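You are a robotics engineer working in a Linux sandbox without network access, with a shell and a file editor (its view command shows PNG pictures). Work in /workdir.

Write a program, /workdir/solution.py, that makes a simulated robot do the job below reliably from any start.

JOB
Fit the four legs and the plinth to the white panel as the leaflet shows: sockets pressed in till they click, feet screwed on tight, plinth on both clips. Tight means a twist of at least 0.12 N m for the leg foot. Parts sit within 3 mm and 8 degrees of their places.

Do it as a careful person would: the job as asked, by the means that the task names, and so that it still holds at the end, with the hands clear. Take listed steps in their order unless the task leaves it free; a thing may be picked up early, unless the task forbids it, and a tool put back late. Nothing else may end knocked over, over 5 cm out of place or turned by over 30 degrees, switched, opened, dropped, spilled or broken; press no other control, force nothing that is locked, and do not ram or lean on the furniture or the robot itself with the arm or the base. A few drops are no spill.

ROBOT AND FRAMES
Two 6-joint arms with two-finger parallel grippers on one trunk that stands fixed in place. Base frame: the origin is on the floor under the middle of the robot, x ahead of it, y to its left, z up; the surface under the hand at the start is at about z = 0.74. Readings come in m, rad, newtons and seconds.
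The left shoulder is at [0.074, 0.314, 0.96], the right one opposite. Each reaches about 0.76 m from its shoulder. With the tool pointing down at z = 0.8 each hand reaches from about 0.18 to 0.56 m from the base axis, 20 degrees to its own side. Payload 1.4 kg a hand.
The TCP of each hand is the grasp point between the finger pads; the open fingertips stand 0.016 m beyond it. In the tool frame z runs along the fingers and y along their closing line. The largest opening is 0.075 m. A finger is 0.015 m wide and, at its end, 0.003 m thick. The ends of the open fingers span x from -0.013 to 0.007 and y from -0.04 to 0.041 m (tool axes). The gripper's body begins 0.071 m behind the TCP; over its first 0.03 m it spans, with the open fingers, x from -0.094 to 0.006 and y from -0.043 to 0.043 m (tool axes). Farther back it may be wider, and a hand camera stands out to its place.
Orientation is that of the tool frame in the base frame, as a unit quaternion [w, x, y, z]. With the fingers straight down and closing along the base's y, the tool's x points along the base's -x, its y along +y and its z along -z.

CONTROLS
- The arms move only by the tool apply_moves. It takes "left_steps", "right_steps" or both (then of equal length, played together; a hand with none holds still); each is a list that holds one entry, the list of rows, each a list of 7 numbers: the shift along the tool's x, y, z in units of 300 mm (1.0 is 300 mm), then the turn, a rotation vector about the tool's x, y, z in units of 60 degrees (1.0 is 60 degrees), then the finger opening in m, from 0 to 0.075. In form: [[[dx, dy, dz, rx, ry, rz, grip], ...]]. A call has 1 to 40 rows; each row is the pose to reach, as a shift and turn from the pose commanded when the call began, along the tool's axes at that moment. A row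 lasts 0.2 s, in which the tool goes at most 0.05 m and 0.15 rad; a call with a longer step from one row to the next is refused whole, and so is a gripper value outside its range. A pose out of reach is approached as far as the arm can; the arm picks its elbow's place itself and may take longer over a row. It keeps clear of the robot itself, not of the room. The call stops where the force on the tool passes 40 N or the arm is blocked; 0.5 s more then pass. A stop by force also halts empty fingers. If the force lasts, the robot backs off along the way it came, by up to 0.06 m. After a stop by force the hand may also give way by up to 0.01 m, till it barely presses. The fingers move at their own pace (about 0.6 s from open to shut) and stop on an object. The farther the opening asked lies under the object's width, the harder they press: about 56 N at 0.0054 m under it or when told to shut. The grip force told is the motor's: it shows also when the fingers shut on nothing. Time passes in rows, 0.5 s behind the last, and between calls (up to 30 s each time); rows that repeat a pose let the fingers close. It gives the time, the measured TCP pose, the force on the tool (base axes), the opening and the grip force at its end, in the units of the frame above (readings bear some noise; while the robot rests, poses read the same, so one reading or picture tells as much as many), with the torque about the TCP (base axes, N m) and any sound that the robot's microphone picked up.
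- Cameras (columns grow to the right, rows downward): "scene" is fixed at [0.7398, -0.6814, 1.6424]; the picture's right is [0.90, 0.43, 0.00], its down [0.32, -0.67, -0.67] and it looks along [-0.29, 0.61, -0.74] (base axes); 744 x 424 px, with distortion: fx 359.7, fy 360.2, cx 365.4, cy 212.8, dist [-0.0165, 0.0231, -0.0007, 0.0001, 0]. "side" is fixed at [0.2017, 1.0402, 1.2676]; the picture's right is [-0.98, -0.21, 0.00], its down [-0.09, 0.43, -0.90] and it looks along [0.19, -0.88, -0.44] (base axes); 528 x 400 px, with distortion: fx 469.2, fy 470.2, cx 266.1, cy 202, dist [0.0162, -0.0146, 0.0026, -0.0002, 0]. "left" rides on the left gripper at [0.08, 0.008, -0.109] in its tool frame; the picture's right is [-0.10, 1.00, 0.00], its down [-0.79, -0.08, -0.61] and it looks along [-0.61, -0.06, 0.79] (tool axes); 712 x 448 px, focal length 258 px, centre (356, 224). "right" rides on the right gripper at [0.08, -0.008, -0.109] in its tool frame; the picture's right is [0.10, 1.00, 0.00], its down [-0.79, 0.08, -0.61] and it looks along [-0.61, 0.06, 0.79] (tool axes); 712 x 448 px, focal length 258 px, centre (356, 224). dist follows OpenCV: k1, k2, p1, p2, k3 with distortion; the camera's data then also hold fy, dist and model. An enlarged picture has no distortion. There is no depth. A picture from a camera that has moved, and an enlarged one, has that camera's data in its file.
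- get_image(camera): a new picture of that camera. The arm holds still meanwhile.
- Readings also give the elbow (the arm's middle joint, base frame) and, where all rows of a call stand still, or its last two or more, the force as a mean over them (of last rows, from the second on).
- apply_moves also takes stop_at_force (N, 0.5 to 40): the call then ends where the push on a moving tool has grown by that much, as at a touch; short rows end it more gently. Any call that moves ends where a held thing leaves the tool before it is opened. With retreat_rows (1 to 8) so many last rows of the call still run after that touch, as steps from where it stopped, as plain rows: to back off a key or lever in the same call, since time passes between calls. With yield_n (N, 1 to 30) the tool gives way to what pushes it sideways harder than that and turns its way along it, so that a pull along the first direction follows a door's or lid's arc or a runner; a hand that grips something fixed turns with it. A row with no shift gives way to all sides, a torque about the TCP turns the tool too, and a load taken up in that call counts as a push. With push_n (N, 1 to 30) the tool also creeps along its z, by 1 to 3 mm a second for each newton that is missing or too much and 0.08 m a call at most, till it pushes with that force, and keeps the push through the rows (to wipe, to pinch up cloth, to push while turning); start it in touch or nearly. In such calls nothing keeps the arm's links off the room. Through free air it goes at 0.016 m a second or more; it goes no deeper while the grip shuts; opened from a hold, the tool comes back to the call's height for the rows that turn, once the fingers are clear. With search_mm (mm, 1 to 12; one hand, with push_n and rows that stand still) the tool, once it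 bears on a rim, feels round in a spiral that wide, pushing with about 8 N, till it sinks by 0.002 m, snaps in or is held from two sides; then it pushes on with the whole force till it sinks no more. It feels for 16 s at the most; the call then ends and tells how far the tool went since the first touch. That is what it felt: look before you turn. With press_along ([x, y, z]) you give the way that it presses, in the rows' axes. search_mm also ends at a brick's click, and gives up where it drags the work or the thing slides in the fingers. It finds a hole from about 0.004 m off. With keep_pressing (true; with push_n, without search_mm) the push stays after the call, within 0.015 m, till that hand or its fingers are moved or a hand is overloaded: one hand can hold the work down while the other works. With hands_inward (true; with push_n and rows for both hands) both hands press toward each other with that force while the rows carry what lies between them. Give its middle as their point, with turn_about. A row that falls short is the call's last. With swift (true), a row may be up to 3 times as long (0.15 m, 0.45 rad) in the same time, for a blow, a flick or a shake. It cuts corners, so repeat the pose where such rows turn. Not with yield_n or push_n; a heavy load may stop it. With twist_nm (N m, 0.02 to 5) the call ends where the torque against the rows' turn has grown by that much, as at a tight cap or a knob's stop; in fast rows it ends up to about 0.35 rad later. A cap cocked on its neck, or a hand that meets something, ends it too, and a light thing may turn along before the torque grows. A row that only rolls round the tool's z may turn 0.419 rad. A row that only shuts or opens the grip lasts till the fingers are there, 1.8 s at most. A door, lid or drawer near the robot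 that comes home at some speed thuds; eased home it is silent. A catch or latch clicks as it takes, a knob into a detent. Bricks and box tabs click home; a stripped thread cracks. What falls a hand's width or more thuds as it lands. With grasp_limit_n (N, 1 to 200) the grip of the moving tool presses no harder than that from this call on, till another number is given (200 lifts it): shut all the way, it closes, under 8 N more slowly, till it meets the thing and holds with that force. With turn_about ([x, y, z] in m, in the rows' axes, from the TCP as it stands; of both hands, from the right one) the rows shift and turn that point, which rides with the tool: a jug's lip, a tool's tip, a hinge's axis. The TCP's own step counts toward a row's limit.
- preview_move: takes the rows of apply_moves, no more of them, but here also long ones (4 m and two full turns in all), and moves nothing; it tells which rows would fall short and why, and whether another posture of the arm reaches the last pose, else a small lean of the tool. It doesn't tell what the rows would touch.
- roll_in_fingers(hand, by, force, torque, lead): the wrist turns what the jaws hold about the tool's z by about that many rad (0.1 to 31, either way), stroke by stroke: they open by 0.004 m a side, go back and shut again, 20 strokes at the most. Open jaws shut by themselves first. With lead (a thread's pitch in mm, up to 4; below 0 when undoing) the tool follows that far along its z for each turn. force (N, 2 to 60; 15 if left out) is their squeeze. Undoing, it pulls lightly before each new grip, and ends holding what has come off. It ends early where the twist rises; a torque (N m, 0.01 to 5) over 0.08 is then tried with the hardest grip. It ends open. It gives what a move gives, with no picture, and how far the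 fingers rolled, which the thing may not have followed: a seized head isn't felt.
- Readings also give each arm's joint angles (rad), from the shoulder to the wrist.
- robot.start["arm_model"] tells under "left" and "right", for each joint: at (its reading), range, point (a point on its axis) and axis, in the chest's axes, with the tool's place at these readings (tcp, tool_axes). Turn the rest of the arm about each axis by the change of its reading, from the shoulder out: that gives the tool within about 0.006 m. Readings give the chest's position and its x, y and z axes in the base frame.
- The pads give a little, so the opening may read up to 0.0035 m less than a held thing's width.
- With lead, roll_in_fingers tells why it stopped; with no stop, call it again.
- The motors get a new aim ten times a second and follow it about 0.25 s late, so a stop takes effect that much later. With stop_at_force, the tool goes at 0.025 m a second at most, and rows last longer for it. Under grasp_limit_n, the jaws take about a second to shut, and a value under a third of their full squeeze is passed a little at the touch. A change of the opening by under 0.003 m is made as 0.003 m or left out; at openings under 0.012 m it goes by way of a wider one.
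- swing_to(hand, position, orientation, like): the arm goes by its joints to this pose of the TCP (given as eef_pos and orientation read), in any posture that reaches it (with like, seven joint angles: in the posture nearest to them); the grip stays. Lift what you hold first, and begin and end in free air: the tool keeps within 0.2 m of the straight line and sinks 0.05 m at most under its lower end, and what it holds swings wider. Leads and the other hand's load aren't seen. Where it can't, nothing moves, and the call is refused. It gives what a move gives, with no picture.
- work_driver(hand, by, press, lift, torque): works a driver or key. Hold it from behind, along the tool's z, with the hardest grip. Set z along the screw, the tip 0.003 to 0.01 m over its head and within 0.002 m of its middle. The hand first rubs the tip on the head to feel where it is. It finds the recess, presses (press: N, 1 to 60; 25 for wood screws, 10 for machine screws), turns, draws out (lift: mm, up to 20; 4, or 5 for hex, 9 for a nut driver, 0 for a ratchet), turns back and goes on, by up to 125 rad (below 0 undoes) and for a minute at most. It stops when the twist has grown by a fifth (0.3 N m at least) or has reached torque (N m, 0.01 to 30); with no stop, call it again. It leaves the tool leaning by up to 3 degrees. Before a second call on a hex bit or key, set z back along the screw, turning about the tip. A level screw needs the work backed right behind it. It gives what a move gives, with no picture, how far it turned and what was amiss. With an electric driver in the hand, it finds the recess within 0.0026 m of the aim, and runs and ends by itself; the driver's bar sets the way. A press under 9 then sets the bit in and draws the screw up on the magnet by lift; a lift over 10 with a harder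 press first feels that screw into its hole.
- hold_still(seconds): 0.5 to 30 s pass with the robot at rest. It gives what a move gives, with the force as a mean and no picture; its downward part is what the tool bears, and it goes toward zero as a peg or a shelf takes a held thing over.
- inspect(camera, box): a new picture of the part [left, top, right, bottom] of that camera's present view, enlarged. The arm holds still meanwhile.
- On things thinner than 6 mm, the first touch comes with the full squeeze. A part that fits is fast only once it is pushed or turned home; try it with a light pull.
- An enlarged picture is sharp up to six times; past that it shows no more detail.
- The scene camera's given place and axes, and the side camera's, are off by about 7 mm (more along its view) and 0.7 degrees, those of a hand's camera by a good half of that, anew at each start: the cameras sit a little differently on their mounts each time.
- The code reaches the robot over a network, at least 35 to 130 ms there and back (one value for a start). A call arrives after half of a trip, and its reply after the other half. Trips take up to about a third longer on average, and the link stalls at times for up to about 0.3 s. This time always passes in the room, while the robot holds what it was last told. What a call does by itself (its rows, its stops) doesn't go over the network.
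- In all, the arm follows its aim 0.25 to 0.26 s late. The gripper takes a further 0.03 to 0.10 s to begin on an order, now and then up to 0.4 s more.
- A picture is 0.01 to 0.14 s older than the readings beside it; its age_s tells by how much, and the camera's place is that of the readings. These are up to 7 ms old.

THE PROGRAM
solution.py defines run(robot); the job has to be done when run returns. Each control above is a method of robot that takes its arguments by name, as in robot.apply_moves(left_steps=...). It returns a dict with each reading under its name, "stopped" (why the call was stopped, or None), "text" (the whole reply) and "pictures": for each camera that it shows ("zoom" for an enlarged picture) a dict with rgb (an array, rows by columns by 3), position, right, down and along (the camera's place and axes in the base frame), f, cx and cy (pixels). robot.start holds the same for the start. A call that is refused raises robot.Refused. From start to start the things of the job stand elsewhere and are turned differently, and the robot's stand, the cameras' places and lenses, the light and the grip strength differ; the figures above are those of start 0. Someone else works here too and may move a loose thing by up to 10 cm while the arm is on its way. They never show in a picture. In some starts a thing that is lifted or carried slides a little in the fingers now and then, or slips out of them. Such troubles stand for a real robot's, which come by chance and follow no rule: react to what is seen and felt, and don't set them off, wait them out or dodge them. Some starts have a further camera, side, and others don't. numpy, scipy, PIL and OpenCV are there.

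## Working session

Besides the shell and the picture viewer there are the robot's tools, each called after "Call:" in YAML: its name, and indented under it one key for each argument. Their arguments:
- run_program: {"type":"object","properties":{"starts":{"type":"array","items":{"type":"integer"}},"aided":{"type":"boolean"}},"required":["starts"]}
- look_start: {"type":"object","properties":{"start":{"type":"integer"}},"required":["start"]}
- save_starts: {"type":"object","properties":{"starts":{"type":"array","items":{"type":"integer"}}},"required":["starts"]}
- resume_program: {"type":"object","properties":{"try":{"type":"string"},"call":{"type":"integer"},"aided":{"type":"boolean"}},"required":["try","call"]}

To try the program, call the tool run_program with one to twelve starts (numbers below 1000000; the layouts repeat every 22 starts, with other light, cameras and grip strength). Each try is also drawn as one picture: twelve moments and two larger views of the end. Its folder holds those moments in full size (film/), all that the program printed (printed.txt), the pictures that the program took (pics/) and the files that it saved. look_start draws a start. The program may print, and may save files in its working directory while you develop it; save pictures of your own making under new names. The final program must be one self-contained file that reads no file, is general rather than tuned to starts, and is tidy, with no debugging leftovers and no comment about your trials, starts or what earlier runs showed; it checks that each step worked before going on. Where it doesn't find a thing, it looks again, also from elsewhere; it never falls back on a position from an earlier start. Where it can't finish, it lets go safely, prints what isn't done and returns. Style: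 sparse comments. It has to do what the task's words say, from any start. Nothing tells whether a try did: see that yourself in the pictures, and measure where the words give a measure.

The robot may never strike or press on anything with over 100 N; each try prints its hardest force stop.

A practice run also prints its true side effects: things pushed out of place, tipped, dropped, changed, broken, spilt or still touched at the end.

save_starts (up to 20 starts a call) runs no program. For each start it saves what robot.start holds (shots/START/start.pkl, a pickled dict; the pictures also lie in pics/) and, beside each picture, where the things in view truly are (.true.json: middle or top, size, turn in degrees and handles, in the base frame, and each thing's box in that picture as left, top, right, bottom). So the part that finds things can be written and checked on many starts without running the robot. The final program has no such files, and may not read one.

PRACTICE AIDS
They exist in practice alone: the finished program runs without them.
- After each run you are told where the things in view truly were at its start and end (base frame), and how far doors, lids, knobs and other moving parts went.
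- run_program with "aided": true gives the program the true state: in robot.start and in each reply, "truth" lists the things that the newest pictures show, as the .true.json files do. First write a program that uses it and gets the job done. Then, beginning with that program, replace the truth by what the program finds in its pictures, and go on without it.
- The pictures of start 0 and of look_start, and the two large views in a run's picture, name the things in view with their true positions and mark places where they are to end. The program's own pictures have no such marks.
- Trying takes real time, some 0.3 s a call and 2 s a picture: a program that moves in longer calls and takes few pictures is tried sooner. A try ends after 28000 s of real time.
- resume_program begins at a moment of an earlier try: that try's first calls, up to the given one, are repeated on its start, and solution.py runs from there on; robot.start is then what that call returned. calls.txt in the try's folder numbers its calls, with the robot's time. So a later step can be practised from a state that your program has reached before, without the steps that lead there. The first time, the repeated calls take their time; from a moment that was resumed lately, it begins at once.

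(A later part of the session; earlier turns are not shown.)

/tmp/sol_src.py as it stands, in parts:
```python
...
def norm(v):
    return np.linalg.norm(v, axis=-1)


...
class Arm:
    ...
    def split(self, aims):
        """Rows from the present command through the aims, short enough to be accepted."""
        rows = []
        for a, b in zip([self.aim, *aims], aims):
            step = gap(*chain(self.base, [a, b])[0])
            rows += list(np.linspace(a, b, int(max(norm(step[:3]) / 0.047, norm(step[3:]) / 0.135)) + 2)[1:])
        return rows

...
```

Call:
run_program:
  starts: [33,26,37,40,44,45,46,47]

```text
start 33: the program ran to its end; ended at 2145 s after 1352 calls; force stops 0; side effects: none; picture: runs/066_start33/film.png
truly, at the start (base frame, m): leg tube middle [0.321, 0.497, 0.803], turned 113.0 degrees; leg tube middle [0.426, 0.529, 0.803], turned 22.0 degrees; leg tube middle [0.496, 0.455, 0.803], turned -108.0 degrees; leg tube middle [0.5, 0.543, 0.803], turned 109.0 degrees; plinth clip middle [0.627, 0.538, 0.748], turned -78.0 degrees; plinth clip middle [0.602, 0.323, 0.748], turned -90.0 degrees; plinth board middle [0.496, -0.395, 0.82], turned -177.0 degrees; leg socket middle [0.309, 0.419, 0.76], turned -173.0 degrees; leg socket middle [0.31, 0.283, 0.761], turned -74.0 degrees; leg socket middle [0.628, 0.404, 0.76], turned 170.0 degrees; leg socket middle [0.518, 0.275, 0.76], turned -70.0 degrees; leg foot middle [0.682, -0.125, 0.762], turned 4.0 degrees; leg foot middle [0.337, -0.166, 0.762], turned 55.0 degrees; leg foot middle [0.52, -0.167, 0.768], turned -90.0 degrees; leg foot middle [0.335, -0.301, 0.762], turned -166.0 degrees; plinth rest middle [0.497, -0.399, 0.757], turned -87.0 degrees
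truly, at the end (base frame, m): leg tube middle [0.503, 0.15, 0.825], turned -29.0 degrees; leg tube middle [0.475, -0.047, 0.825], turned -138.0 degrees; leg tube middle [0.316, -0.025, 0.825], turned 88.0 degrees; leg tube middle [0.345, 0.172, 0.825], turned -42.0 degrees; plinth clip middle [0.509, 0.149, 0.796], turned -98.0 degrees; plinth clip middle [0.481, -0.049, 0.796], turned -98.0 degrees; plinth board middle [0.527, 0.046, 0.83], turned -98.0 degrees; leg socket middle [0.317, -0.026, 0.768], turned -115.0 degrees; leg socket middle [0.345, 0.172, 0.768], turned -95.0 degrees; leg socket middle [0.476, -0.048, 0.767], turned 110.0 degrees; leg socket middle [0.503, 0.15, 0.767], turned -101.0 degrees; leg foot middle [0.345, 0.172, 0.886], turned -46.0 degrees; leg foot middle [0.503, 0.15, 0.886], turned 6.0 degrees; leg foot middle [0.475, -0.047, 0.886], turned -168.0 degrees; leg foot middle [0.316, -0.025, 0.886], turned 138.0 degrees; socket block middle [0.409, 0.325, 0.749], turned -90.0 degrees
fit clip (far left leg): the fingers missed the clip
All steps are done.

start 26: the program ran to its end; ended at 2526 s after 1514 calls; force stops 0; side effects: none; picture: runs/066_start26/film.png
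truly, at the start (base frame, m): leg tube middle [0.306, 0.46, 0.803], turned -144.0 degrees; leg tube middle [0.573, 0.162, 0.803], turned 27.0 degrees; leg tube middle [0.368, 0.37, 0.803], turned 178.0 degrees; leg tube middle [0.569, 0.236, 0.803], turned 177.0 degrees; plinth clip middle [0.494, 0.242, 0.748], turned -36.0 degrees; plinth clip middle [0.489, 0.155, 0.748], turned -66.0 degrees; plinth board middle [0.415, -0.456, 0.82], turned -180.0 degrees; leg socket middle [0.388, 0.501, 0.76], turned -120.0 degrees; leg socket middle [0.253, 0.174, 0.761], turned -133.0 degrees; leg socket middle [0.482, 0.465, 0.76], turned 120.0 degrees; leg socket middle [0.5, 0.337, 0.76], turned 108.0 degrees; leg foot middle [0.274, -0.326, 0.762], turned 29.0 degrees; leg foot middle [0.323, -0.578, 0.762], turned -94.0 degrees; leg foot middle [0.595, -0.378, 0.762], turned 102.0 degrees; leg foot middle [0.648, -0.177, 0.762], turned 48.0 degrees; plinth rest middle [0.415, -0.46, 0.757], turned -90.0 degrees
truly, at the end (base frame, m): leg tube middle [0.456, 0.038, 0.825], turned 66.0 degrees; leg tube middle [0.431, -0.16, 0.825], turned -114.0 degrees; leg tube middle [0.272, -0.14, 0.825], turned 16.0 degrees; leg tube middle [0.297, 0.058, 0.825], turned 53.0 degrees; plinth clip middle [0.462, 0.037, 0.796], turned -97.0 degrees; plinth clip middle [0.437, -0.161, 0.796], turned -97.0 degrees; plinth board middle [0.481, -0.067, 0.83], turned -97.0 degrees; leg socket middle [0.456, 0.038, 0.767], turned 93.0 degrees; leg socket middle [0.297, 0.058, 0.767], turned -98.0 degrees; leg socket middle [0.273, -0.14, 0.768], turned 33.0 degrees; leg socket middle [0.431, -0.16, 0.767], turned 39.0 degrees; leg foot middle [0.297, 0.058, 0.886], turned -70.0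 degrees; leg foot middle [0.272, -0.14, 0.886], turned -105.0 degrees; leg foot middle [0.431, -0.16, 0.886], turned 41.0 degrees; leg foot middle [0.456, 0.038, 0.886], turned -17.0 degrees; plinth rest middle [0.415, -0.459, 0.757], turned -90.0 degrees
fit socket (far left leg): the fingers missed the socket
fit socket (near left leg): the right arm was stopped: fell short
All steps are done.

start 37: the program ran to its end; ended at 2459 s after 1540 calls; force stops 1, the hardest at 40 N; side effects: none; picture: runs/066_start37/film.png
truly, at the start (base frame, m): leg tube middle [0.264, 0.275, 0.803], turned 69.0 degrees; leg tube middle [0.454, 0.407, 0.803], turned 25.0 degrees; leg tube middle [0.522, 0.29, 0.803], turned -163.0 degrees; leg tube middle [0.543, 0.231, 0.803], turned 166.0 degrees; plinth clip middle [0.278, 0.367, 0.748], turned 146.0 degrees; plinth clip middle [0.519, 0.105, 0.748], turned -25.0 degrees; plinth board middle [0.442, -0.525, 0.82], turned -169.0 degrees; leg socket middle [0.286, 0.189, 0.767], turned -92.0 degrees; leg socket middle [0.446, 0.304, 0.76], turned -97.0 degrees; leg socket middle [0.374, 0.186, 0.767], turned -92.0 degrees; leg socket middle [0.54, 0.435, 0.76], turned 45.0 degrees; leg foot middle [0.588, -0.325, 0.762], turned -69.0 degrees; leg foot middle [0.574, -0.407, 0.762], turned -102.0 degrees; leg foot middle [0.295, -0.434, 0.762], turned -163.0 degrees; leg foot middle [0.27, -0.306, 0.762], turned -116.0 degrees; foot block middle [0.415, -0.365, 0.752], turned -90.0 degrees
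truly, at the end (base frame, m): leg tube middle [0.423, -0.229, 0.825], turned -83.0 degrees; leg tube middle [0.458, -0.032, 0.825], turned -120.0 degrees; leg tube middle [0.265, -0.202, 0.826], turned 53.0 degrees; leg tube middle [0.301, -0.004, 0.825], turned 32.0 degrees; plinth clip middle [0.464, -0.033, 0.796], turned -101.0 degrees; plinth clip middle [0.429, -0.231, 0.796], turned -100.0 degrees; plinth board middle [0.479, -0.136, 0.83], turned -100.0 degrees; leg socket middle [0.266, -0.201, 0.768], turned -164.0 degrees; leg socket middle [0.301, -0.004, 0.767], turned -145.0 degrees; leg socket middle [0.423, -0.229, 0.767], turned -152.0 degrees; leg socket middle [0.459, -0.032, 0.767], turned 1.0 degrees; leg foot middle [0.458, -0.032, 0.886], turned -114.0 degrees; leg foot middle [0.423, -0.229, 0.886], turned -163.0 degrees; leg foot middle [0.265, -0.202, 0.887], turned 173.0 degrees; leg foot middle [0.301, -0.004, 0.886], turned 140.0 degrees; foot block middle [0.415, -0.365, 0.752], turned -90.0 degrees
fit socket (near right leg): the fingers missed the socket
fit clip (far left leg): the fingers missed the clip
All steps are done.

start 40: the program ran to its end; ended at 2225 s after 1338 calls; force stops 0; side effects: none; picture: runs/066_start40/film.png
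truly, at the start (base frame, m): leg tube middle [0.347, 0.449, 0.803], turned -87.0 degrees; leg tube middle [0.388, 0.54, 0.803], turned 12.0 degrees; leg tube middle [0.612, 0.362, 0.803], turned -7.0 degrees; leg tube middle [0.552, 0.325, 0.803], turned 90.0 degrees; plinth clip middle [0.54, 0.414, 0.748], turned -140.0 degrees; plinth clip middle [0.643, 0.434, 0.748], turned 3.0 degrees; plinth board middle [0.541, -0.424, 0.82], turned 177.0 degrees; leg socket middle [0.297, 0.316, 0.761], turned -78.0 degrees; leg socket middle [0.449, 0.212, 0.767], turned -12.0 degrees; leg socket middle [0.565, 0.226, 0.76], turned 123.0 degrees; leg socket middle [0.457, 0.407, 0.76], turned 77.0 degrees; leg foot middle [0.435, -0.229, 0.768], turned -84.0 degrees; leg foot middle [0.726, -0.22, 0.762], turned 37.0 degrees; leg foot middle [0.327, -0.287, 0.762], turned 138.0 degrees; leg foot middle [0.532, -0.307, 0.768], turned -84.0 degrees; end unit floor middle [0.46, 0.0, 0.749], turned -90.0 degrees
truly, at the end (base frame, m): leg tube middle [0.504, 0.083, 0.825], turned 131.0 degrees; leg tube middle [0.474, -0.114, 0.825], turned -161.0 degrees; leg tube middle [0.346, 0.107, 0.825], turned -143.0 degrees; leg tube middle [0.315, -0.09, 0.825], turned -56.0 degrees; plinth clip middle [0.51, 0.082, 0.796], turned -99.0 degrees; plinth clip middle [0.48, -0.116, 0.796], turned -99.0 degrees; plinth board middle [0.527, -0.022, 0.83], turned -99.0 degrees; leg socket middle [0.346, 0.107, 0.767], turned 103.0 degrees; leg socket middle [0.316, -0.091, 0.768], turned -64.0 degrees; leg socket middle [0.475, -0.114, 0.767], turned 84.0 degrees; leg socket middle [0.504, 0.083, 0.767], turned 26.0 degrees; leg foot middle [0.474, -0.114, 0.886], turned -161.0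 degrees; leg foot middle [0.346, 0.107, 0.886], turned -23.0 degrees; leg foot middle [0.504, 0.083, 0.886], turned 96.0 degrees; leg foot middle [0.315, -0.09, 0.886], turned -150.0 degrees; socket block middle [0.406, 0.257, 0.749], turned -92.0 degrees
All steps are done.

start 44: the program ran to its end; ended at 2427 s after 1512 calls; force stops 0; side effects: none; picture: runs/066_start44/film.png
truly, at the start (base frame, m): leg tube middle [0.327, 0.551, 0.803], turned -177.0 degrees; leg tube middle [0.63, 0.395, 0.803], turned -165.0 degrees; leg tube middle [0.38, 0.546, 0.803], turned -6.0 degrees; leg tube middle [0.588, 0.25, 0.803], turned 83.0 degrees; plinth clip middle [0.437, 0.48, 0.748], turned 169.0 degrees; plinth clip middle [0.649, 0.501, 0.748], turned -98.0 degrees; plinth board middle [0.483, -0.346, 0.82], turned 176.0 degrees; leg socket middle [0.32, 0.438, 0.76], turned 172.0 degrees; leg socket middle [0.294, 0.271, 0.761], turned 79.0 degrees; leg socket middle [0.495, 0.362, 0.761], turned -69.0 degrees; leg socket middle [0.516, 0.272, 0.76], turned -19.0 degrees; leg foot middle [0.316, -0.186, 0.762], turned -17.0 degrees; leg foot middle [0.62, -0.17, 0.762], turned 180.0 degrees; leg foot middle [0.462, -0.459, 0.762], turned 180.0 degrees; leg foot middle [0.486, -0.242, 0.768], turned -88.0 degrees; plinth rest middle [0.483, -0.35, 0.757], turned -94.0 degrees
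truly, at the end (base frame, m): leg tube middle [0.344, 0.168, 0.825], turned 15.0 degrees; leg tube middle [0.475, -0.052, 0.825], turned 59.0 degrees; leg tube middle [0.316, -0.03, 0.825], turned -173.0 degrees; leg tube middle [0.502, 0.146, 0.825], turned -30.0 degrees; plinth clip middle [0.481, -0.052, 0.796], turned -96.0 degrees; plinth clip middle [0.508, 0.146, 0.796], turned -97.0 degrees; plinth board middle [0.526, 0.044, 0.831], turned -98.0 degrees; leg socket middle [0.502, 0.146, 0.767], turned 113.0 degrees; leg socket middle [0.344, 0.168, 0.767], turned 6.0 degrees; leg socket middle [0.475, -0.052, 0.767], turned -155.0 degrees; leg socket middle [0.317, -0.03, 0.768], turned -102.0 degrees; leg foot middle [0.502, 0.146, 0.886], turned -67.0 degrees; leg foot middle [0.344, 0.168, 0.886], turned 134.0 degrees; leg foot middle [0.316, -0.03, 0.886], turned 142.0 degrees; leg foot middle [0.474, -0.052, 0.886], turned -164.0 degrees; socket block middle [0.394, 0.311, 0.749], turned -90.0 degrees
fit socket (far right leg): the fingers missed the socket
fit socket (far right leg): the fingers missed the socket
All steps are done.

start 45: the program ran to its end; ended at 2621 s after 1590 calls; force stops 0; side effects: none; picture: runs/066_start45/film.png
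truly, at the start (base frame, m): leg tube middle [0.667, 0.414, 0.803], turned 178.0 degrees; leg tube middle [0.611, 0.155, 0.803], turned -30.0 degrees; leg tube middle [0.643, 0.349, 0.803], turned 94.0 degrees; leg tube middle [0.519, 0.331, 0.803], turned -145.0 degrees; plinth clip middle [0.625, 0.254, 0.748], turned -110.0 degrees; plinth clip middle [0.535, 0.209, 0.748], turned -44.0 degrees; plinth board middle [0.51, -0.488, 0.82], turned 167.0 degrees; leg socket middle [0.313, 0.493, 0.76], turned -49.0 degrees; leg socket middle [0.311, 0.159, 0.761], turned 77.0 degrees; leg socket middle [0.435, 0.327, 0.76], turned -115.0 degrees; leg socket middle [0.484, 0.46, 0.76], turned 118.0 degrees; leg foot middle [0.413, -0.302, 0.768], turned -88.0 degrees; leg foot middle [0.32, -0.303, 0.762], turned 169.0 degrees; leg foot middle [0.612, -0.292, 0.762], turned 0.0 degrees; leg foot middle [0.504, -0.387, 0.768], turned -88.0 degrees; end unit floor middle [0.46, -0.05, 0.749], turned -90.0 degrees
truly, at the end (base frame, m): leg tube middle [0.343, 0.06, 0.825], turned 34.0 degrees; leg tube middle [0.499, 0.028, 0.825], turned -141.0 degrees; leg tube middle [0.304, -0.136, 0.825], turned -61.0 degrees; leg tube middle [0.46, -0.167, 0.825], turned 77.0 degrees; plinth clip middle [0.505, 0.027, 0.796], turned -102.0 degrees; plinth clip middle [0.466, -0.169, 0.796], turned -102.0 degrees; plinth board middle [0.517, -0.079, 0.83], turned -101.0 degrees; leg socket middle [0.343, 0.06, 0.767], turned -142.0 degrees; leg socket middle [0.461, -0.168, 0.767], turned -65.0 degrees; leg socket middle [0.304, -0.136, 0.767], turned 167.0 degrees; leg socket middle [0.5, 0.028, 0.768], turned 56.0 degrees; leg foot middle [0.304, -0.136, 0.886], turned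 -159.0 degrees; leg foot middle [0.499, 0.028, 0.886], turned 109.0 degrees; leg foot middle [0.46, -0.167, 0.886], turned -73.0 degrees; leg foot middle [0.343, 0.06, 0.886], turned -119.0 degrees; foot block middle [0.459, -0.346, 0.752], turned -89.0 degrees
fit plinth: the clip is not to be seen
All steps are done.

start 46: the program ran to its end; ended at 2277 s after 1443 calls; force stops 0; side effects: none; picture: runs/066_start46/film.png
truly, at the start (base frame, m): leg tube middle [0.3, 0.429, 0.803], turned -15.0 degrees; leg tube middle [0.439, 0.523, 0.803], turned 159.0 degrees; leg tube middle [0.582, 0.303, 0.803], turned 83.0 degrees; leg tube middle [0.588, 0.471, 0.803], turned 169.0 degrees; plinth clip middle [0.506, 0.33, 0.748], turned 109.0 degrees; plinth clip middle [0.528, 0.224, 0.748], turned -166.0 degrees; plinth board middle [0.455, -0.43, 0.82], turned -172.0 degrees; leg socket middle [0.236, 0.325, 0.76], turned -127.0 degrees; leg socket middle [0.246, 0.232, 0.76], turned -71.0 degrees; leg socket middle [0.486, 0.416, 0.76], turned 25.0 degrees; leg socket middle [0.406, 0.225, 0.767], turned -90.0 degrees; leg foot middle [0.359, -0.254, 0.768], turned -84.0 degrees; leg foot middle [0.644, -0.254, 0.762], turned 115.0 degrees; leg foot middle [0.264, -0.205, 0.762], turned 110.0 degrees; leg foot middle [0.455, -0.332, 0.768], turned -84.0 degrees; end unit floor middle [0.41, 0.0, 0.749], turned -90.0 degrees
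truly, at the end (base frame, m): leg tube middle [0.265, -0.079, 0.825], turned 159.0 degrees; leg tube middle [0.452, 0.097, 0.825], turned 6.0 degrees; leg tube middle [0.424, -0.101, 0.825], turned -56.0 degrees; leg tube middle [0.293, 0.119, 0.825], turned 17.0 degrees; plinth clip middle [0.431, -0.102, 0.796], turned -98.0 degrees; plinth clip middle [0.459, 0.096, 0.796], turned -98.0 degrees; plinth board middle [0.478, -0.008, 0.83], turned -98.0 degrees; leg socket middle [0.293, 0.119, 0.767], turned -102.0 degrees; leg socket middle [0.266, -0.079, 0.768], turned 19.0 degrees; leg socket middle [0.452, 0.097, 0.767], turned -12.0 degrees; leg socket middle [0.424, -0.101, 0.767], turned -132.0 degrees; leg foot middle [0.424, -0.101, 0.886], turned -151.0 degrees; leg foot middle [0.293, 0.119, 0.886], turned 72.0 degrees; leg foot middle [0.452, 0.097, 0.886], turned 54.0 degrees; leg foot middle [0.265, -0.079, 0.886], turned -128.0 degrees; plinth rest middle [0.456, -0.433, 0.757], turned -82.0 degrees
All steps are done.

start 47: the program ran to its end; ended at 2219 s after 1351 calls; force stops 0; side effects: none; picture: runs/066_start47/film.png
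truly, at the start (base frame, m): leg tube middle [0.367, 0.498, 0.803], turned 76.0 degrees; leg tube middle [0.538, 0.553, 0.803], turned -91.0 degrees; leg tube middle [0.558, 0.332, 0.803], turned 159.0 degrees; leg tube middle [0.435, 0.505, 0.803], turned -42.0 degrees; plinth clip middle [0.622, 0.422, 0.748], turned 1.0 degrees; plinth clip middle [0.537, 0.405, 0.748], turned -128.0 degrees; plinth board middle [0.495, -0.309, 0.82], turned 175.0 degrees; leg socket middle [0.293, 0.571, 0.76], turned 16.0 degrees; leg socket middle [0.299, 0.324, 0.761], turned 38.0 degrees; leg socket middle [0.444, 0.414, 0.767], turned -90.0 degrees; leg socket middle [0.3, 0.408, 0.761], turned 172.0 degrees; leg foot middle [0.338, -0.126, 0.762], turned -115.0 degrees; leg foot middle [0.547, -0.414, 0.762], turned -106.0 degrees; leg foot middle [0.337, -0.213, 0.762], turned -71.0 degrees; leg foot middle [0.636, -0.115, 0.762], turned -154.0 degrees; end unit floor middle [0.46, 0.1, 0.749], turned -90.0 degrees
truly, at the end (base frame, m): leg tube middle [0.504, 0.18, 0.825], turned -59.0 degrees; leg tube middle [0.35, 0.22, 0.825], turned 120.0 degrees; leg tube middle [0.301, 0.026, 0.825], turned 29.0 degrees; leg tube middle [0.455, -0.013, 0.825], turned 158.0 degrees; plinth clip middle [0.461, -0.015, 0.796], turned -104.0 degrees; plinth clip middle [0.51, 0.179, 0.796], turned -104.0 degrees; plinth board middle [0.517, 0.075, 0.83], turned -104.0 degrees; leg socket middle [0.455, -0.014, 0.767], turned -81.0 degrees; leg socket middle [0.3, 0.026, 0.768], turned 2.0 degrees; leg socket middle [0.505, 0.18, 0.767], turned -135.0 degrees; leg socket middle [0.35, 0.22, 0.767], turned 136.0 degrees; leg foot middle [0.504, 0.18, 0.886], turned -161.0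 degrees; leg foot middle [0.301, 0.026, 0.886], turned -156.0 degrees; leg foot middle [0.455, -0.013, 0.886], turned -132.0 degrees; leg foot middle [0.35, 0.22, 0.886], turned 145.0 degrees; socket block middle [0.4, 0.37, 0.749], turned -90.0 degrees
All steps are done.
```

```bash
cd /workdir; cat dev/chk.py; cat > dev/chk2.py <<'EOF'
import sys,numpy as np
# line: name, four socket xy (mm), plinth xy (mm)
H=np.array([(65,-100),(65,100),(-95,-100),(-95,100)],float)
for l in sys.stdin:
    v=l.split();S=np.array(v[1:9],float).reshape(4,2);P=np.array(v[9:11],float);c=S.mean(0)
    best=min(((np.linalg.norm((S-c)[:,None]-((H-H.mean(0))@np.array([[np.cos(a),np.sin(a)],[-np.sin(a),np.cos(a)]]))[None],axis=2).min(1)**2).sum(),a) for a in np.radians(np.arange(-25,25,.02)))
    a=best[1];R=np.array([[np.cos(a),np.sin(a)],[-np.sin(a),np.cos(a)]]);d=(P-c)@R.T+H.mean(0)-[108.6,0]
    print(v[0],'yaw %.1f'%np.degrees(a),'plinth off',d.round(1),'%.1f'%np.hypot(*d))
EOF
python3 dev/chk2.py <<'EOF'
32 473 -124 315 -97 348 100 506 74 529 -30
34 454 137 270 -40 428 -61 296 158 481 33
35 296 168 455 145 426 -53 267 -30 478 40
38 271 -34 429 -56 456 142 298 164 482 37
41 338 24 496 -4 303 -173 461 -201 519 -110
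33 317 -26 345 172 476 -48 503 150 527 46
26 456 38 297 58 273 -140 431 -160 481 -67
37 266 -201 301 -4 423 -229 459 -32 479 -136
40 346 107 316 -91 475 -114 504 83 527 -22
44 502 146 344 168 475 -52 317 -30 526 44
45 343 60 461 -168 304 -136 500 28 517 -79
46 293 119 266 -79 452 97 424 -101 478 -8
47 455 -14 300 26 505 180 350 220 517 75
EOF
for s in 33 26 37 40 44 45 46 47; do echo -n "$s: "; grep "^leg off" runs/066_start$s/log.txt | sed -E 's/leg off \([^)]*\)//; s/\] \[.*/]/; s/ +/ /g' | tr '\n' ' '; grep "^plinth off" runs/066_start$s/log.txt | tail -1 | sed -E 's/(\.[0-9])[0-9]+/\1/g; s/ +/ /g'; done
```

```text
"""dev/chk.py 'truth line at the end' : geometry check"""
import re,sys,numpy as np
def check(t):
    it=[(m[0].strip(),np.array([float(v) for v in m[1].split(',')]),float(m[2])) for m in re.findall(r'([a-z ]+) middle \[([^\]]+)\], turned ([-\d.]+)',t)]
    g=lambda n:[(p,y) for k,p,y in it if k==n]
    (p,yaw),=g('plinth board');a=np.radians(yaw+90);fw=np.array([np.cos(a),np.sin(a),0])
    s=sorted([p for p,_ in g('leg socket')],key=lambda p:p@fw);far=(s[2]+s[3])/2;fw=far-(s[0]+s[1])/2;fw/=np.linalg.norm(fw);sd=np.cross([0,0,1],fw)
    print('plinth dx %.1f dy %.1f z %.3f yaw %.1f'%((p-far)@fw*1e3-39.3,(p-far)@sd*1e3,p[2],yaw+90-np.degrees(np.arctan2(fw[1],fw[0]))),'clips',[(round(y-yaw),p[2]) for p,y in g('plinth clip')],'feet',[p[2] for p,_ in g('leg foot')])
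for l in sys.stdin:
    if l.strip(): check(l)
32 yaw -9.5 plinth off [-3.7  1.6] 4.0
34 yaw -7.5 plinth off [-3.6  0.2] 3.6
35 yaw -8.3 plinth off [-5.3 -0.4] 5.3
38 yaw -7.8 plinth off [-3.9 -0.7] 4.0
41 yaw -10.1 plinth off [-2.2 -0.3] 2.2
33 yaw -7.9 plinth off [-5.8  0.2] 5.8
26 yaw -7.1 plinth off [-5.8 -1.4] 5.9
37 yaw -10.2 plinth off [-5.2  1.4] 5.4
40 yaw -8.5 plinth off [-5.4 -0.8] 5.5
44 yaw -7.8 plinth off [-6.3  2. ] 6.6
45 yaw -11.4 plinth off [-5.9 -1.9] 6.2
46 yaw -7.9 plinth off [-3.1 -0.4] 3.2
47 yaw -14.5 plinth off [-5.7  1.5] 5.9
33:  [ 0.8 0.5 -1.8]  [-0. -0.2 -0.9]  [ 0.1 0.6 -1. ]  [ 0.3 -0.4 -0.5] plinth off [-1.1 -0.7 1.1] [ 0.1 -0.1 -0.1]
26:  [ 0.1 0.9 -1.1]  [ 0.7 -0.4 -1.8]  [ 0. 0.7 -0.5]  [ 1. -1. -1.1] plinth off [-0.4 -1.3 0.7] [ 0.0 -0.2 -0.4]
37:  [ 0.6 0.9 -1.5]  [-0.3 0.2 -0.1]  [-0.4 -1.9 -0.2]  [ 0.1 0.2 -1.4] plinth off [-0.1 0.8 1.1] [ 0.1 -0.2 -0.2]
40:  [ 0.4 0.3 -1.1]  [ 0.7 -1. -1.6]  [-0.8 0.4 -0.1]  [ 0.5 -0.9 -0.5] plinth off [-0.6 -0.6 1.4] [ 0.5 -0.1 -0.2]
44:  [ 0.6 0.6 -1.1]  [ 0.1 -0.8 -1.9]  [-0. 0.3 -0.4]  [ 1.7 -1.2 -1.7] plinth off [-1.1 1.2 1.1] [ 0.4 -0.1 -0.1]
45:  [-0.4 -0.1 0.2]  [ 0.3 -1.2 -1.6]  [-0.2 0.3 0.2]  [ 0.8 -0.9 -1.1] plinth off [-0.1 -1.9 0.4 ] [ 0.2 -0.2 -0.1]
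46:  [ 0.4 0.6 -1.9]  [ 0. -1.1 -1.4]  [-0.7 0.6 -0.1]  [ 0.4 -0.1 -0.4] plinth off [ 1.0 -0.3 2.0] [ 0.5 -0.3 -0.0 ]
47:  [ 0.3 -0.3 -1.5]  [ 0.7 -0.2 -0.8]  [ 0.9 0.8 -0.2]  [ 1. -0.3 -1. ] plinth off [-1.0 0.7 1.0] [ 0.1 -0.1 -0.1]
```

```bash
cd /workdir; for s in 33 26 37 44 45; do echo "== $s"; dev/L 066_start$s | grep -v "anchor\|correct\|swing_to\|checkpoint\|drag\|poke\|^trim\|^seated" | grep -B6 '^!!!!!' | sed -E 's/(\.[0-9]{3})[0-9]+/\1/g; s/ +/ /g' | cut -c1-170; done
```

```text
== 33
##### fit_clip (65, 100) t522 t530
plan clip value 2.82 left [0.626 0.536 0.748] lean 1 tilt 35 None
relook clip 0.99 131 [ 1.3 0.7 -0.5 3.5 -4.3 -0.5]
 [v057]
grasp miss [ 0.7 -0.9 0.8 -2.5 -5.3 0.3] open 0.074
 width 0.0 0.042
!!!!! the fingers missed the clip
== 26
##### fit_socket (65, 100) t216 t237
plan socket value 3.89 left [0.480 0.465 0.760] lean 1 tilt 10 None
relook socket 0.75 159 [ 3.5 -0.4 -0.6 -0.2 -12.7 0.1]
 [v010]
grasp miss [-3.2 -0.2 -1.9 -0.4 12.8 7.3] open 0.075
 width 0.0 0.043
!!!!! the fingers missed the socket
--
 [v023]
##### fit_socket (-95, 100) t457 t339
plan socket value 2.74 right [0.253 0.176 0.761 ] lean 28 tilt 50 None
relook socket 0.69 137 [ 2.7 -1.1 0.3 0.2 2.3 0.5]
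 [v024]
 #330 t477 apply_moves right hand out of reach, approached as far as the arm can: row 3 (row 3: the arm would meet the robot's body; short by 0.008 m and 0.017 rad)
!!!!! the right arm was stopped: fell short
== 37
##### fit_socket (-95, -100) t350 t300
plan socket value 3.45 right [0.287 0.187 0.766] lean 1 tilt 20 None
relook socket 0.77 167 [ 1.9 -0.2 1.7 -16. -18.1 -0.1]
 [v013]
grasp miss [-1.2 -0. -2.6 2. 5. 0.7] open 0.075
 width 0.053 0.043
!!!!! the fingers missed the socket
--
plan clip value 2.06 left [0.277 0.365 0.747] lean 1 tilt 46 None
relook clip 0.99 143 [ 0.1 -0.8 1.5 -14.8 -12.3 1.5]
 [v059]
grasp miss [-0.1 6.8 4.2 22. 7.7 2.9] open 0.074
 #617 t852 apply_moves stopped in row 1 (left hand): the force on the tool passed its limit at 40 N (the readings are from after the stop); the commanded pose is now the 
 width 0.0 0.042
!!!!! the fingers missed the clip
== 44
##### fit_socket (65, -100) t67 t124
plan socket value 3.42 left [0.494 0.362 0.759] lean 29 tilt 35 None
relook socket 0.77 120 [ 0.2 -0.1 -0.4 2.6 -12.6 -0. ]
 [v001]
grasp miss [-2.2 -2. -1.6 0.7 9. -2. ] open 0.075
 width 0.053 0.043
!!!!! the fingers missed the socket
--
##### fit_socket (65, -100) t198 t235
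plan socket value 3.39 left [0.495 0.361 0.759] lean 29 tilt 35 None
relook socket 0.77 132 [ 0.5 -0.3 -0.1 1. -19.5 2.5]
 [v003]
grasp miss [-1.6 -0.4 0.4 0.6 4.2 2.9] open 0.061
 width 0.053 0.043
!!!!! the fingers missed the socket
== 45
measure plinth 0.80 610 [ 0.7 -6.7 0.9 -54.3 14. -3.6] first 0.80 610
 [v129]
 [v130]
 [v131]
plinth off [ 0.034 -3.713 18.415] [-2.919 0.193 -0.114]
measure clip 0.00 0 [0. 0. 0. 0. 0. 0.] first 0.00 0
!!!!! the clip is not to be seen
```

```bash
cd /workdir; ls; ls dev; wc -l dev/p*.py solution.py; cat dev/build.py
```

```text
dev
pics
runs
shots
solution.py
start0
L
LL
build.py
cases.txt
chk.py
chk2.py
e1.py
e10.py
e11.py
e12.py
e13.py
e14.py
e15.py
e16.py
e17.py
e2.py
e3.py
e4.py
e5.py
e6.py
e7.py
e8.py
e9.py
h.py
lay.py
ld.py
lib0.py
mon.sh
mont.py
old
old1
p1_math.py
p2_shapes.py
p3_vision.py
p4_arm.py
p5_room.py
p6_find.py
p7_grasp.py
p8_job.py
p9_steps.py
plot.py
t1.py
t10.py
t11.py
t12.py
t13.py
t14.py
t15.py
t16.py
t17.py
t18.py
t19.py
t2.py
t20.py
t21.py
t22.py
t3.py
t4.py
t5.py
t6.py
t7.py
t8.py
t9.py
t_cand.py
t_feat.py
t_hold.py
t_hold2.py
t_hold3.py
t_hold4.py
t_hold5.py
t_leg.py
t_lie.py
t_pl.py
t_reach.py
t_route.py
t_score.py
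t_tight.py
t_tight2.py
tools.py
variants.py
vidx.py
x1.py
x10.py
x11.py
x12.py
x13.py
x14.py
x15.py
x16.py
x17.py
x18.py
x19.py
x2.py
x20.py
x21.py
x22.py
x23.py
x24.py
x25.py
x26.py
x27.py
x28.py
x29.py
x3.py
x30.py
x31.py
x4.py
x5.py
x6.py
x7.py
x8.py
x9.py
   183 dev/p1_math.py
   169 dev/p2_shapes.py
   192 dev/p3_vision.py
   361 dev/p4_arm.py
   124 dev/p5_room.py
   304 dev/p6_find.py
    83 dev/p7_grasp.py
   504 dev/p8_job.py
   719 dev/p9_steps.py
    19 dev/plot.py
  2713 solution.py
  5371 total
"""python3 dev/build.py [experiment.py]: concatenates the parts into solution.py"""
import glob,sys
parts=sorted(glob.glob('/workdir/dev/p[0-9]*.py'))
src=''.join(open(f).read() for f in parts)
for extra in sys.argv[1:]: src+='\n\n'+open('/workdir/dev/'+extra).read()
compile(src,'solution.py','exec')
open('/workdir/solution.py','w').write(src);print(len(src.splitlines()),'lines')
```

```bash
cd /workdir/dev; cat p1_math.py p2_shapes.py
```

```text
"""Fits four legs and a plinth to the panel: sockets, tubes, clips, feet, plinth."""
import collections
import contextlib
import copy
import functools
import itertools

import cv2
import numpy as np
from scipy import ndimage
from scipy.linalg import block_diag
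from scipy.optimize import least_squares
from scipy.spatial import ConvexHull
from scipy.spatial.transform import Rotation

MM = 0.001
DEG = np.pi / 180
TABLE = 0.74
X, Y, Z = np.eye(3)


class Trouble(Exception):
    """A step did not work; it may be tried again."""


class Refusal(Trouble):
    """The robot did not accept a call."""


class Lost(Trouble):
    """A part is not where it was thought to be."""


class Slipped(Lost):
    """The held part has left the fingers."""


# ---------------------------------------------------------------- poses

def norm(v):
    return np.linalg.norm(v, axis=-1)


def unit(v):
    return v / np.maximum(norm(v), 1e-12)[..., None]


def turn(w):
    return cv2.Rodrigues(np.asarray(w, float))[0]


def turn_of(R):
    return Rotation.from_matrix(R[..., :3, :3]).as_rotvec()


def pose(p=(0, 0, 0), R=None):
    T = np.eye(4)
    T[:3, 3] = p
    if R is not None:
        T[:3, :3] = R
    return T


def inv(T):
    return pose(-T[:3, :3].T @ T[:3, 3], T[:3, :3].T)


def apply(T, points):
    return np.asarray(points, float) @ T[:3, :3].T + T[:3, 3]


def nudged(T, shift=(0, 0, 0), w=(0, 0, 0)):
    """T shifted and turned about its own origin, along the world's axes."""
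    return pose(T[:3, 3] + shift, turn(w) @ T[:3, :3])


def gap(A, B):
    """The shift and turn that take A to B."""
    return np.r_[B[:3, 3] - A[:3, 3], turn_of(B[:3, :3] @ A[:3, :3].T)]


def between(A, B, t):
    d = gap(A, B) * t
    return nudged(A, d[:3], d[3:])


def onto(a, b):
    """The shortest turn that takes direction a to b."""
    c = np.cross(a, b)
    return (unit(c) if norm(c) > 1e-9 else X) * np.arctan2(norm(c), a @ b)


def lean(T):
    return np.arccos(np.clip(T[2, 2], -1, 1))


def wrap(angle):
    return (angle + np.pi) % (2 * np.pi) - np.pi


def ring(n):
    t = np.arange(n) * 2 * np.pi / n
    return np.c_[np.cos(t), np.sin(t), np.zeros(n)]


# ---------------------------------------------------------------- arm kinematics

DOWN = np.diag([-1.0, 1.0, -1.0])
LINKS = np.array([[0, 0, 0], [0.02, 0, 0], [0, 0, 0.264], [0.245, 0, 0.06], [0, 0, -0.074], [0, 0, 0]])
AXES = [2, 1, 1, 1, 0, 2]
TCP = np.array([0.044, 0, 0.1663])
LOW = np.array([-2.0, -1.1, -1.17, -2.9, -1.4, -1.95])
HIGH = np.array([2.0, 1.9, 1.36, -0.15, 1.4, 1.95])
STIFFNESS = np.array([80.0, 80, 80, 10, 10, 10])
# The elbow's angle when it is straight, and how the joints turn as it folds.
STRAIGHT, FOLDING = -np.arctan2(LINKS[3, 0], LINKS[3, 2]), np.array([0, -0.49, 1, -0.51, 0, 0])


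def pointing(heading, tilt=0.0):
    """Tool axes with the fingers down, then tilted up toward the heading."""
    return turn(Z * heading) @ turn(-Y * tilt) @ DOWN


def chain(base, q):
    """Tool poses, joint places and joint axes for joint angles q (..., 6)."""
    q = np.asarray(q, float)
    R = np.broadcast_to(np.eye(3), q.shape[:-1] + (3, 3)).copy()
    p = base
    places, axes = [], []
    for i, k in enumerate(AXES):
        p = p + R @ LINKS[i]
        places.append(p)
        axes.append(R[..., k].copy())
        c, s = np.cos(q[..., i, None]), np.sin(q[..., i, None])
        a, b = R[..., (k + 1) % 3].copy(), R[..., (k + 2) % 3].copy()
        R[..., (k + 1) % 3], R[..., (k + 2) % 3] = c * a + s * b, c * b - s * a
    T = np.zeros(q.shape[:-1] + (4, 4))
    T[..., :3, :3] = R @ DOWN
    T[..., :3, 3] = p + T[..., :3, :3] @ TCP
    T[..., 3, 3] = 1
    return T, np.stack(places, -2), np.stack(axes, -2)


def joints_for(base, T):
    """Joint angles for tool poses T (..., 4, 4); NaN out of reach."""
    R = T[..., :3, :3]
    w = T[..., :3, 3] - R @ TCP - base
    yaw = np.arctan2(w[..., 1], w[..., 0])
    c, s = np.cos(yaw)[..., None], np.sin(yaw)[..., None]
    M = R @ DOWN
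    m0, m1 = c * M[..., 0, :] + s * M[..., 1, :], c * M[..., 1, :] - s * M[..., 0, :]
    pitch = np.arctan2(m0[..., 2], M[..., 2, 2])
    r = np.hypot(w[..., 0], w[..., 1]) - LINKS[1, 0] - LINKS[4, 2] * np.sin(pitch)
    h = w[..., 2] - LINKS[4, 2] * np.cos(pitch)
    upper, fore = norm(LINKS[2:4])
    cos = (r * r + h * h - upper ** 2 - fore ** 2) / (2 * upper * fore)
    bend = np.arccos(np.where(abs(cos) <= 1, cos, np.nan))
    shoulder = np.arctan2(r, h) - np.arctan2(fore * np.sin(bend), upper + fore * cos)
    elbow = bend + STRAIGHT
    return np.stack([yaw, shoulder, elbow, pitch - shoulder - elbow,
                     np.arcsin(np.clip(-m1[..., 2], -1, 1)), np.arctan2(m1[..., 0], m1[..., 1])], -1)


def slack(q):
    """How far the joints stay from their ends; below zero where q can't be had."""
    return np.nan_to_num(np.minimum(q - LOW, HIGH - q), nan=-9.0).min(-1)


def jacobian(T, places, axes):
    """How T shifts and turns (rows) with each joint (columns)."""
    return np.concatenate([np.cross(axes, T[..., None, :3, 3] - places), axes], -1).swapaxes(-1, -2)


def own_weight(T, places, axes):
    """Rough torque of the arm's own weight on each joint."""
    middles = [(places[..., i, :] + places[..., i + 1, :]) / 2 for i in (1, 2, 3, 4)]
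    middles.append(places[..., 5, :] + 0.07 * T[..., :3, 2])
    torque = np.zeros(places.shape[:-1])
    for i, (weight, middle) in enumerate(zip((14.4, 9.6, 4.6, 3.9, 5.9), middles), 2):
        arm = middle[..., None, :] - places[..., :i, :]
        torque[..., :i] += weight * (arm[..., 0] * axes[..., :i, 1] - arm[..., 1] * axes[..., :i, 0])
    return torque


# ---------------------------------------------------------------- shapes

BLACK, GREY, IVORY = np.array([80.0, 79, 84]), np.array([118.0, 118, 124]), np.array([235.0, 226, 196])
WHITE, BLUE, GREEN = np.array([240.0, 238, 232]), np.array([65.0, 95, 170]), np.array([175.0, 195, 165])
WOOD, HOLE = np.array([165.0, 140, 102]), np.array([85.0, 65, 45])


class Round:
    """A cylinder or sleeve on the z axis; sizes in mm."""

    def __init__(self, low, high, outer, colour, inner=0.0, at=(0, 0), shade=0.55):
        self.low, self.high, self.outer, self.inner = (v * MM for v in (low, high, outer, inner))
        self.colour, self.side, self.at = colour, colour * shade, np.r_[at, 0] * MM

    def lifted(self, by):
        solid = copy.copy(self)
        solid.low, solid.high = self.low + by, self.high + by
        return solid

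    def hit(self, o, d):
        """Distance along each ray from o, the surface's normal, and how much light gets there."""
        o = o - self.at
        a, b = (d[:, :2] ** 2).sum(1) + 1e-12, d[:, :2] @ o[:2]

        def span(r):
            root = b * b - a * (o[:2] @ o[:2] - r * r)
            root = np.sqrt(np.where(root > 0, root, np.nan))
            return (-b - root) / a, (-b + root) / a

        t0, t1 = (self.low - o[2]) / (d[:, 2] + 1e-12), (self.high - o[2]) / (d[:, 2] + 1e-12)
        near, far = span(self.outer)
        cap = np.minimum(t0, t1)
        t, out = np.maximum(near, cap), np.minimum(far, np.maximum(t0, t1))
        wall, bore = near > cap, np.zeros(len(d), bool)
        if self.inner:
            near, far = span(self.inner)
            bore = (near < t) & (far > t)
            t = np.where(bore, far, t)
        t = np.where((t < out) & (t > 0), t, np.inf)
        radial = unit((o + np.minimum(t, 9)[:, None] * d) * [1, 1, 0]) * np.where(bore, -1, 1)[:, None]
        return t, np.where((wall | bore)[:, None], radial, -np.sign(d[:, 2:]) * Z), np.where(bore, 0.7, 1.0)

    def edges(self, eye, step):
        points, tangents = [], []
        heights = (self.high, self.low) if self.high - self.low > MM else (self.high,)
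        for r in filter(None, (self.outer, self.inner)):
            c = ring(int(np.clip(2 * np.pi * r / step, 14, 90)))
            points += [c * r + Z * z for z in heights]
            tangents += [np.cross(Z, c)] * len(heights)
        eye = (eye - self.at) * [1, 1, 0]
        if norm(eye) > self.outer and self.high - self.low > 2 * step:
            z = np.arange(self.low + step, self.high - step / 2, step)[:, None]
            for sign in (1, -1):
                points.append(turn(Z * sign * np.arccos(self.outer / norm(eye))) @ unit(eye) * self.outer + z * Z)
                tangents.append(Z + 0 * z)
        return np.vstack(points) + self.at, np.vstack(tangents)

    def distance(self, p):
        r = np.hypot(p[..., 0] - self.at[0], p[..., 1] - self.at[1]) - self.outer
        h = np.maximum(self.low - p[..., 2], p[..., 2] - self.high)
        return np.hypot(np.maximum(r, 0), np.maximum(h, 0)) + np.minimum(np.maximum(r, h), 0)

    @functools.cache
    def skin(self, step):
        heights = np.linspace(self.low, self.high, int((self.high - self.low) / step) + 2)
        return np.vstack([ring(14) * self.outer + Z * z for z in heights]) + self.at


class Block:
    """The convex hull of some corners; sizes in mm."""

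    def __init__(self, corners, colour, side=None):
        self.corners = np.array(corners, float) * MM
        self.colour, self.side = colour, colour * 0.6 if side is None else side
        self.planes = np.unique(ConvexHull(self.corners).equations.round(7) + 0.0, axis=0)
        on = abs(self.corners @ self.planes[:, :3].T + self.planes[:, 3]) < 1e-6
        self.lines = [(self.corners[i], self.corners[j]) for i, j in itertools.combinations(range(len(on)), 2)
                      if (on[i] & on[j]).sum() > 1]
        self.known = {}

    def hit(self, o, d):
        rate = d @ self.planes[:, :3].T + 1e-12
        t = -(self.planes[:, :3] @ o + self.planes[:, 3]) / rate
        entry = np.where(rate < 0, t, -np.inf)
        near, far = entry.max(1), np.where(rate > 0, t, np.inf).min(1)
        return np.where((near < far) & (near > 0), near, np.inf), self.planes[entry.argmax(1), :3], np.ones(len(d))

    def edges(self, eye, step):
        if step not in self.known:
            points, tangents = [np.zeros((0, 3))], [np.zeros((0, 3))]
            for a, b in self.lines:
                n = min(int(norm(b - a) / step + 0.5), 50)
                points.append(a + (np.arange(n)[:, None] + 1) / (n + 1) * (b - a))
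                tangents.append(np.tile(unit(b - a), (n, 1)))
            self.known[step] = np.vstack(points), np.vstack(tangents)
        return self.known[step]

    def distance(self, p):
        return (p @ self.planes[:, :3].T + self.planes[:, 3]).max(-1)

    def skin(self, step):
        return np.vstack([self.corners, self.edges(None, step)[0]])


def box(x, y, z, colour=BLACK, side=None):
    return Block(list(itertools.product(x, y, z)), colour, side)


class Body:
    """A rigid thing: its kind, its solids and its pose."""

    def __init__(self, kind, T, solids=None):
        self.kind, self.T, self.solids = kind, T, solids or SHAPES[kind]
        self.fitted, self.clicked, self.found = False, False, 1.0
        self.points = np.vstack([s.skin(10 * MM) for s in self.solids])
        self.centre = (self.points.min(0) + self.points.max(0)) / 2
        self.radius = norm(self.points - self.centre).max()

    @property
    def middle(self):
        return apply(self.T, self.centre)

    def distance(self, points):
        local = apply(inv(self.T), points)
        return np.min([s.distance(local) for s in self.solids], 0)


HOLES = [(65, -100), (65, 100), (-95, -100), (-95, 100)]
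FAR = HOLES[:2]
PEG, SOCKET_FLOOR, SOCKET_TOP, TUBE_TOP, CLIP_TOP, STEM, FOOT_TOP = 11, 15, 41, 126, 16, 24, 44
SLOT_HEIGHT, PLINTH_TOP = 40, 145

SHAPES = {
    "panel": [box((-135, 135), (-150, 150), (-18, 0), WHITE, WOOD * 0.9),
              box((123, 133), (-148, 148), (0, 0.02), BLUE)] + [Round(0, 0.02, 7.7, HOLE, at=at) for at in HOLES],
    "socket": [Round(0, PEG, 7, BLACK), Round(PEG, SOCKET_FLOOR, 27.9, BLACK),
               Round(SOCKET_FLOOR, SOCKET_TOP, 21.45, BLACK, 18.4)],
    "tube": [Round(0, 84, 16.9, BLACK * 0.58, shade=0.95), Round(84, 124, 16.9, BLACK * 0.58, 11.65, shade=0.95),
             Round(124, TUBE_TOP, 15.9, BLACK, 11.65)],
    "clip": [Round(0, CLIP_TOP, 21, IVORY, 18.5), box((20, 31.5), (-4, 4), (0, CLIP_TOP), IVORY),
             Block([(x, s * y, z) for x in (31.5, 34.5) for s in (1, -1)
                    for y, z in ((5, 0), (10, 5), (10, 11), (5, 16))], IVORY)],
    "foot": [Round(0.7, STEM, 10.1, BLACK), Round(STEM, 31.3, 15, BLACK), Round(31.3, 42.3, 25.9, GREY * 0.58, shade=0.95),
             Round(42.3, FOOT_TOP, 24.5, GREY)],
    "plinth": [box((0, 16), (-150, 150), (0, PLINTH_TOP), GREEN)] + [
        box(x, (c + s * y0, c + s * y1), (SLOT_HEIGHT - h, SLOT_HEIGHT + h))
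        for c in (100, -100) for s in (1, -1)
        for x, y0, y1, h in (((-7.8, -5.2), 5.6, 14.2, 17.7), ((-5.2, 0), 11.5, 14.2, 17.7),
                             ((-1.3, 0), 14.2, 25.8, 9.8))],
    "block": [box((-77, 77), (-77, 77), (0, 18), WOOD)],
    "high block": [box((-77, 77), (-77, 77), (0, 24), WOOD)],
    "rest": [box((-31, 47), (-62, 62), (-8, 28), WOOD)],
    "leaflet": [Block([(x, y, z) for y in (-215, 215) for x, z in ((0, 0), (164, 265), (200, 0))], WHITE, WHITE * 0.7)],
    "link": [Round(-40, 40, 42, BLACK)],
}


def fingers(width, grow=0.0):
    """The two fingers in the tool frame, each in a lower and an upper piece."""
    sections = ((16, -6, 3), (-25, -32, 11), (-48, -55, 20), (-58, -93, 25), (-71, -93, 25))
    return [Block([(x, s * y, z + (grow if z > 0 else 0)) for z, back, thick in piece
                   for x in (7 + grow, back - grow) for y in (width / 2 / MM - grow, width / 2 / MM + thick + grow)],
                  BLACK * 0.7) for s in (1, -1) for piece in (sections[:3], sections[2:])]


HOUSING = [box((-94, 7), (-46, 46), (-101, -68)), Round(-200, -101, 31, BLACK, at=(-44, 0))]
CAMERA_ARM = [box((72, 104), (-20, 20), (-135, -103)), box((-15, 72), (-12, 12), (-124, -113))]
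```

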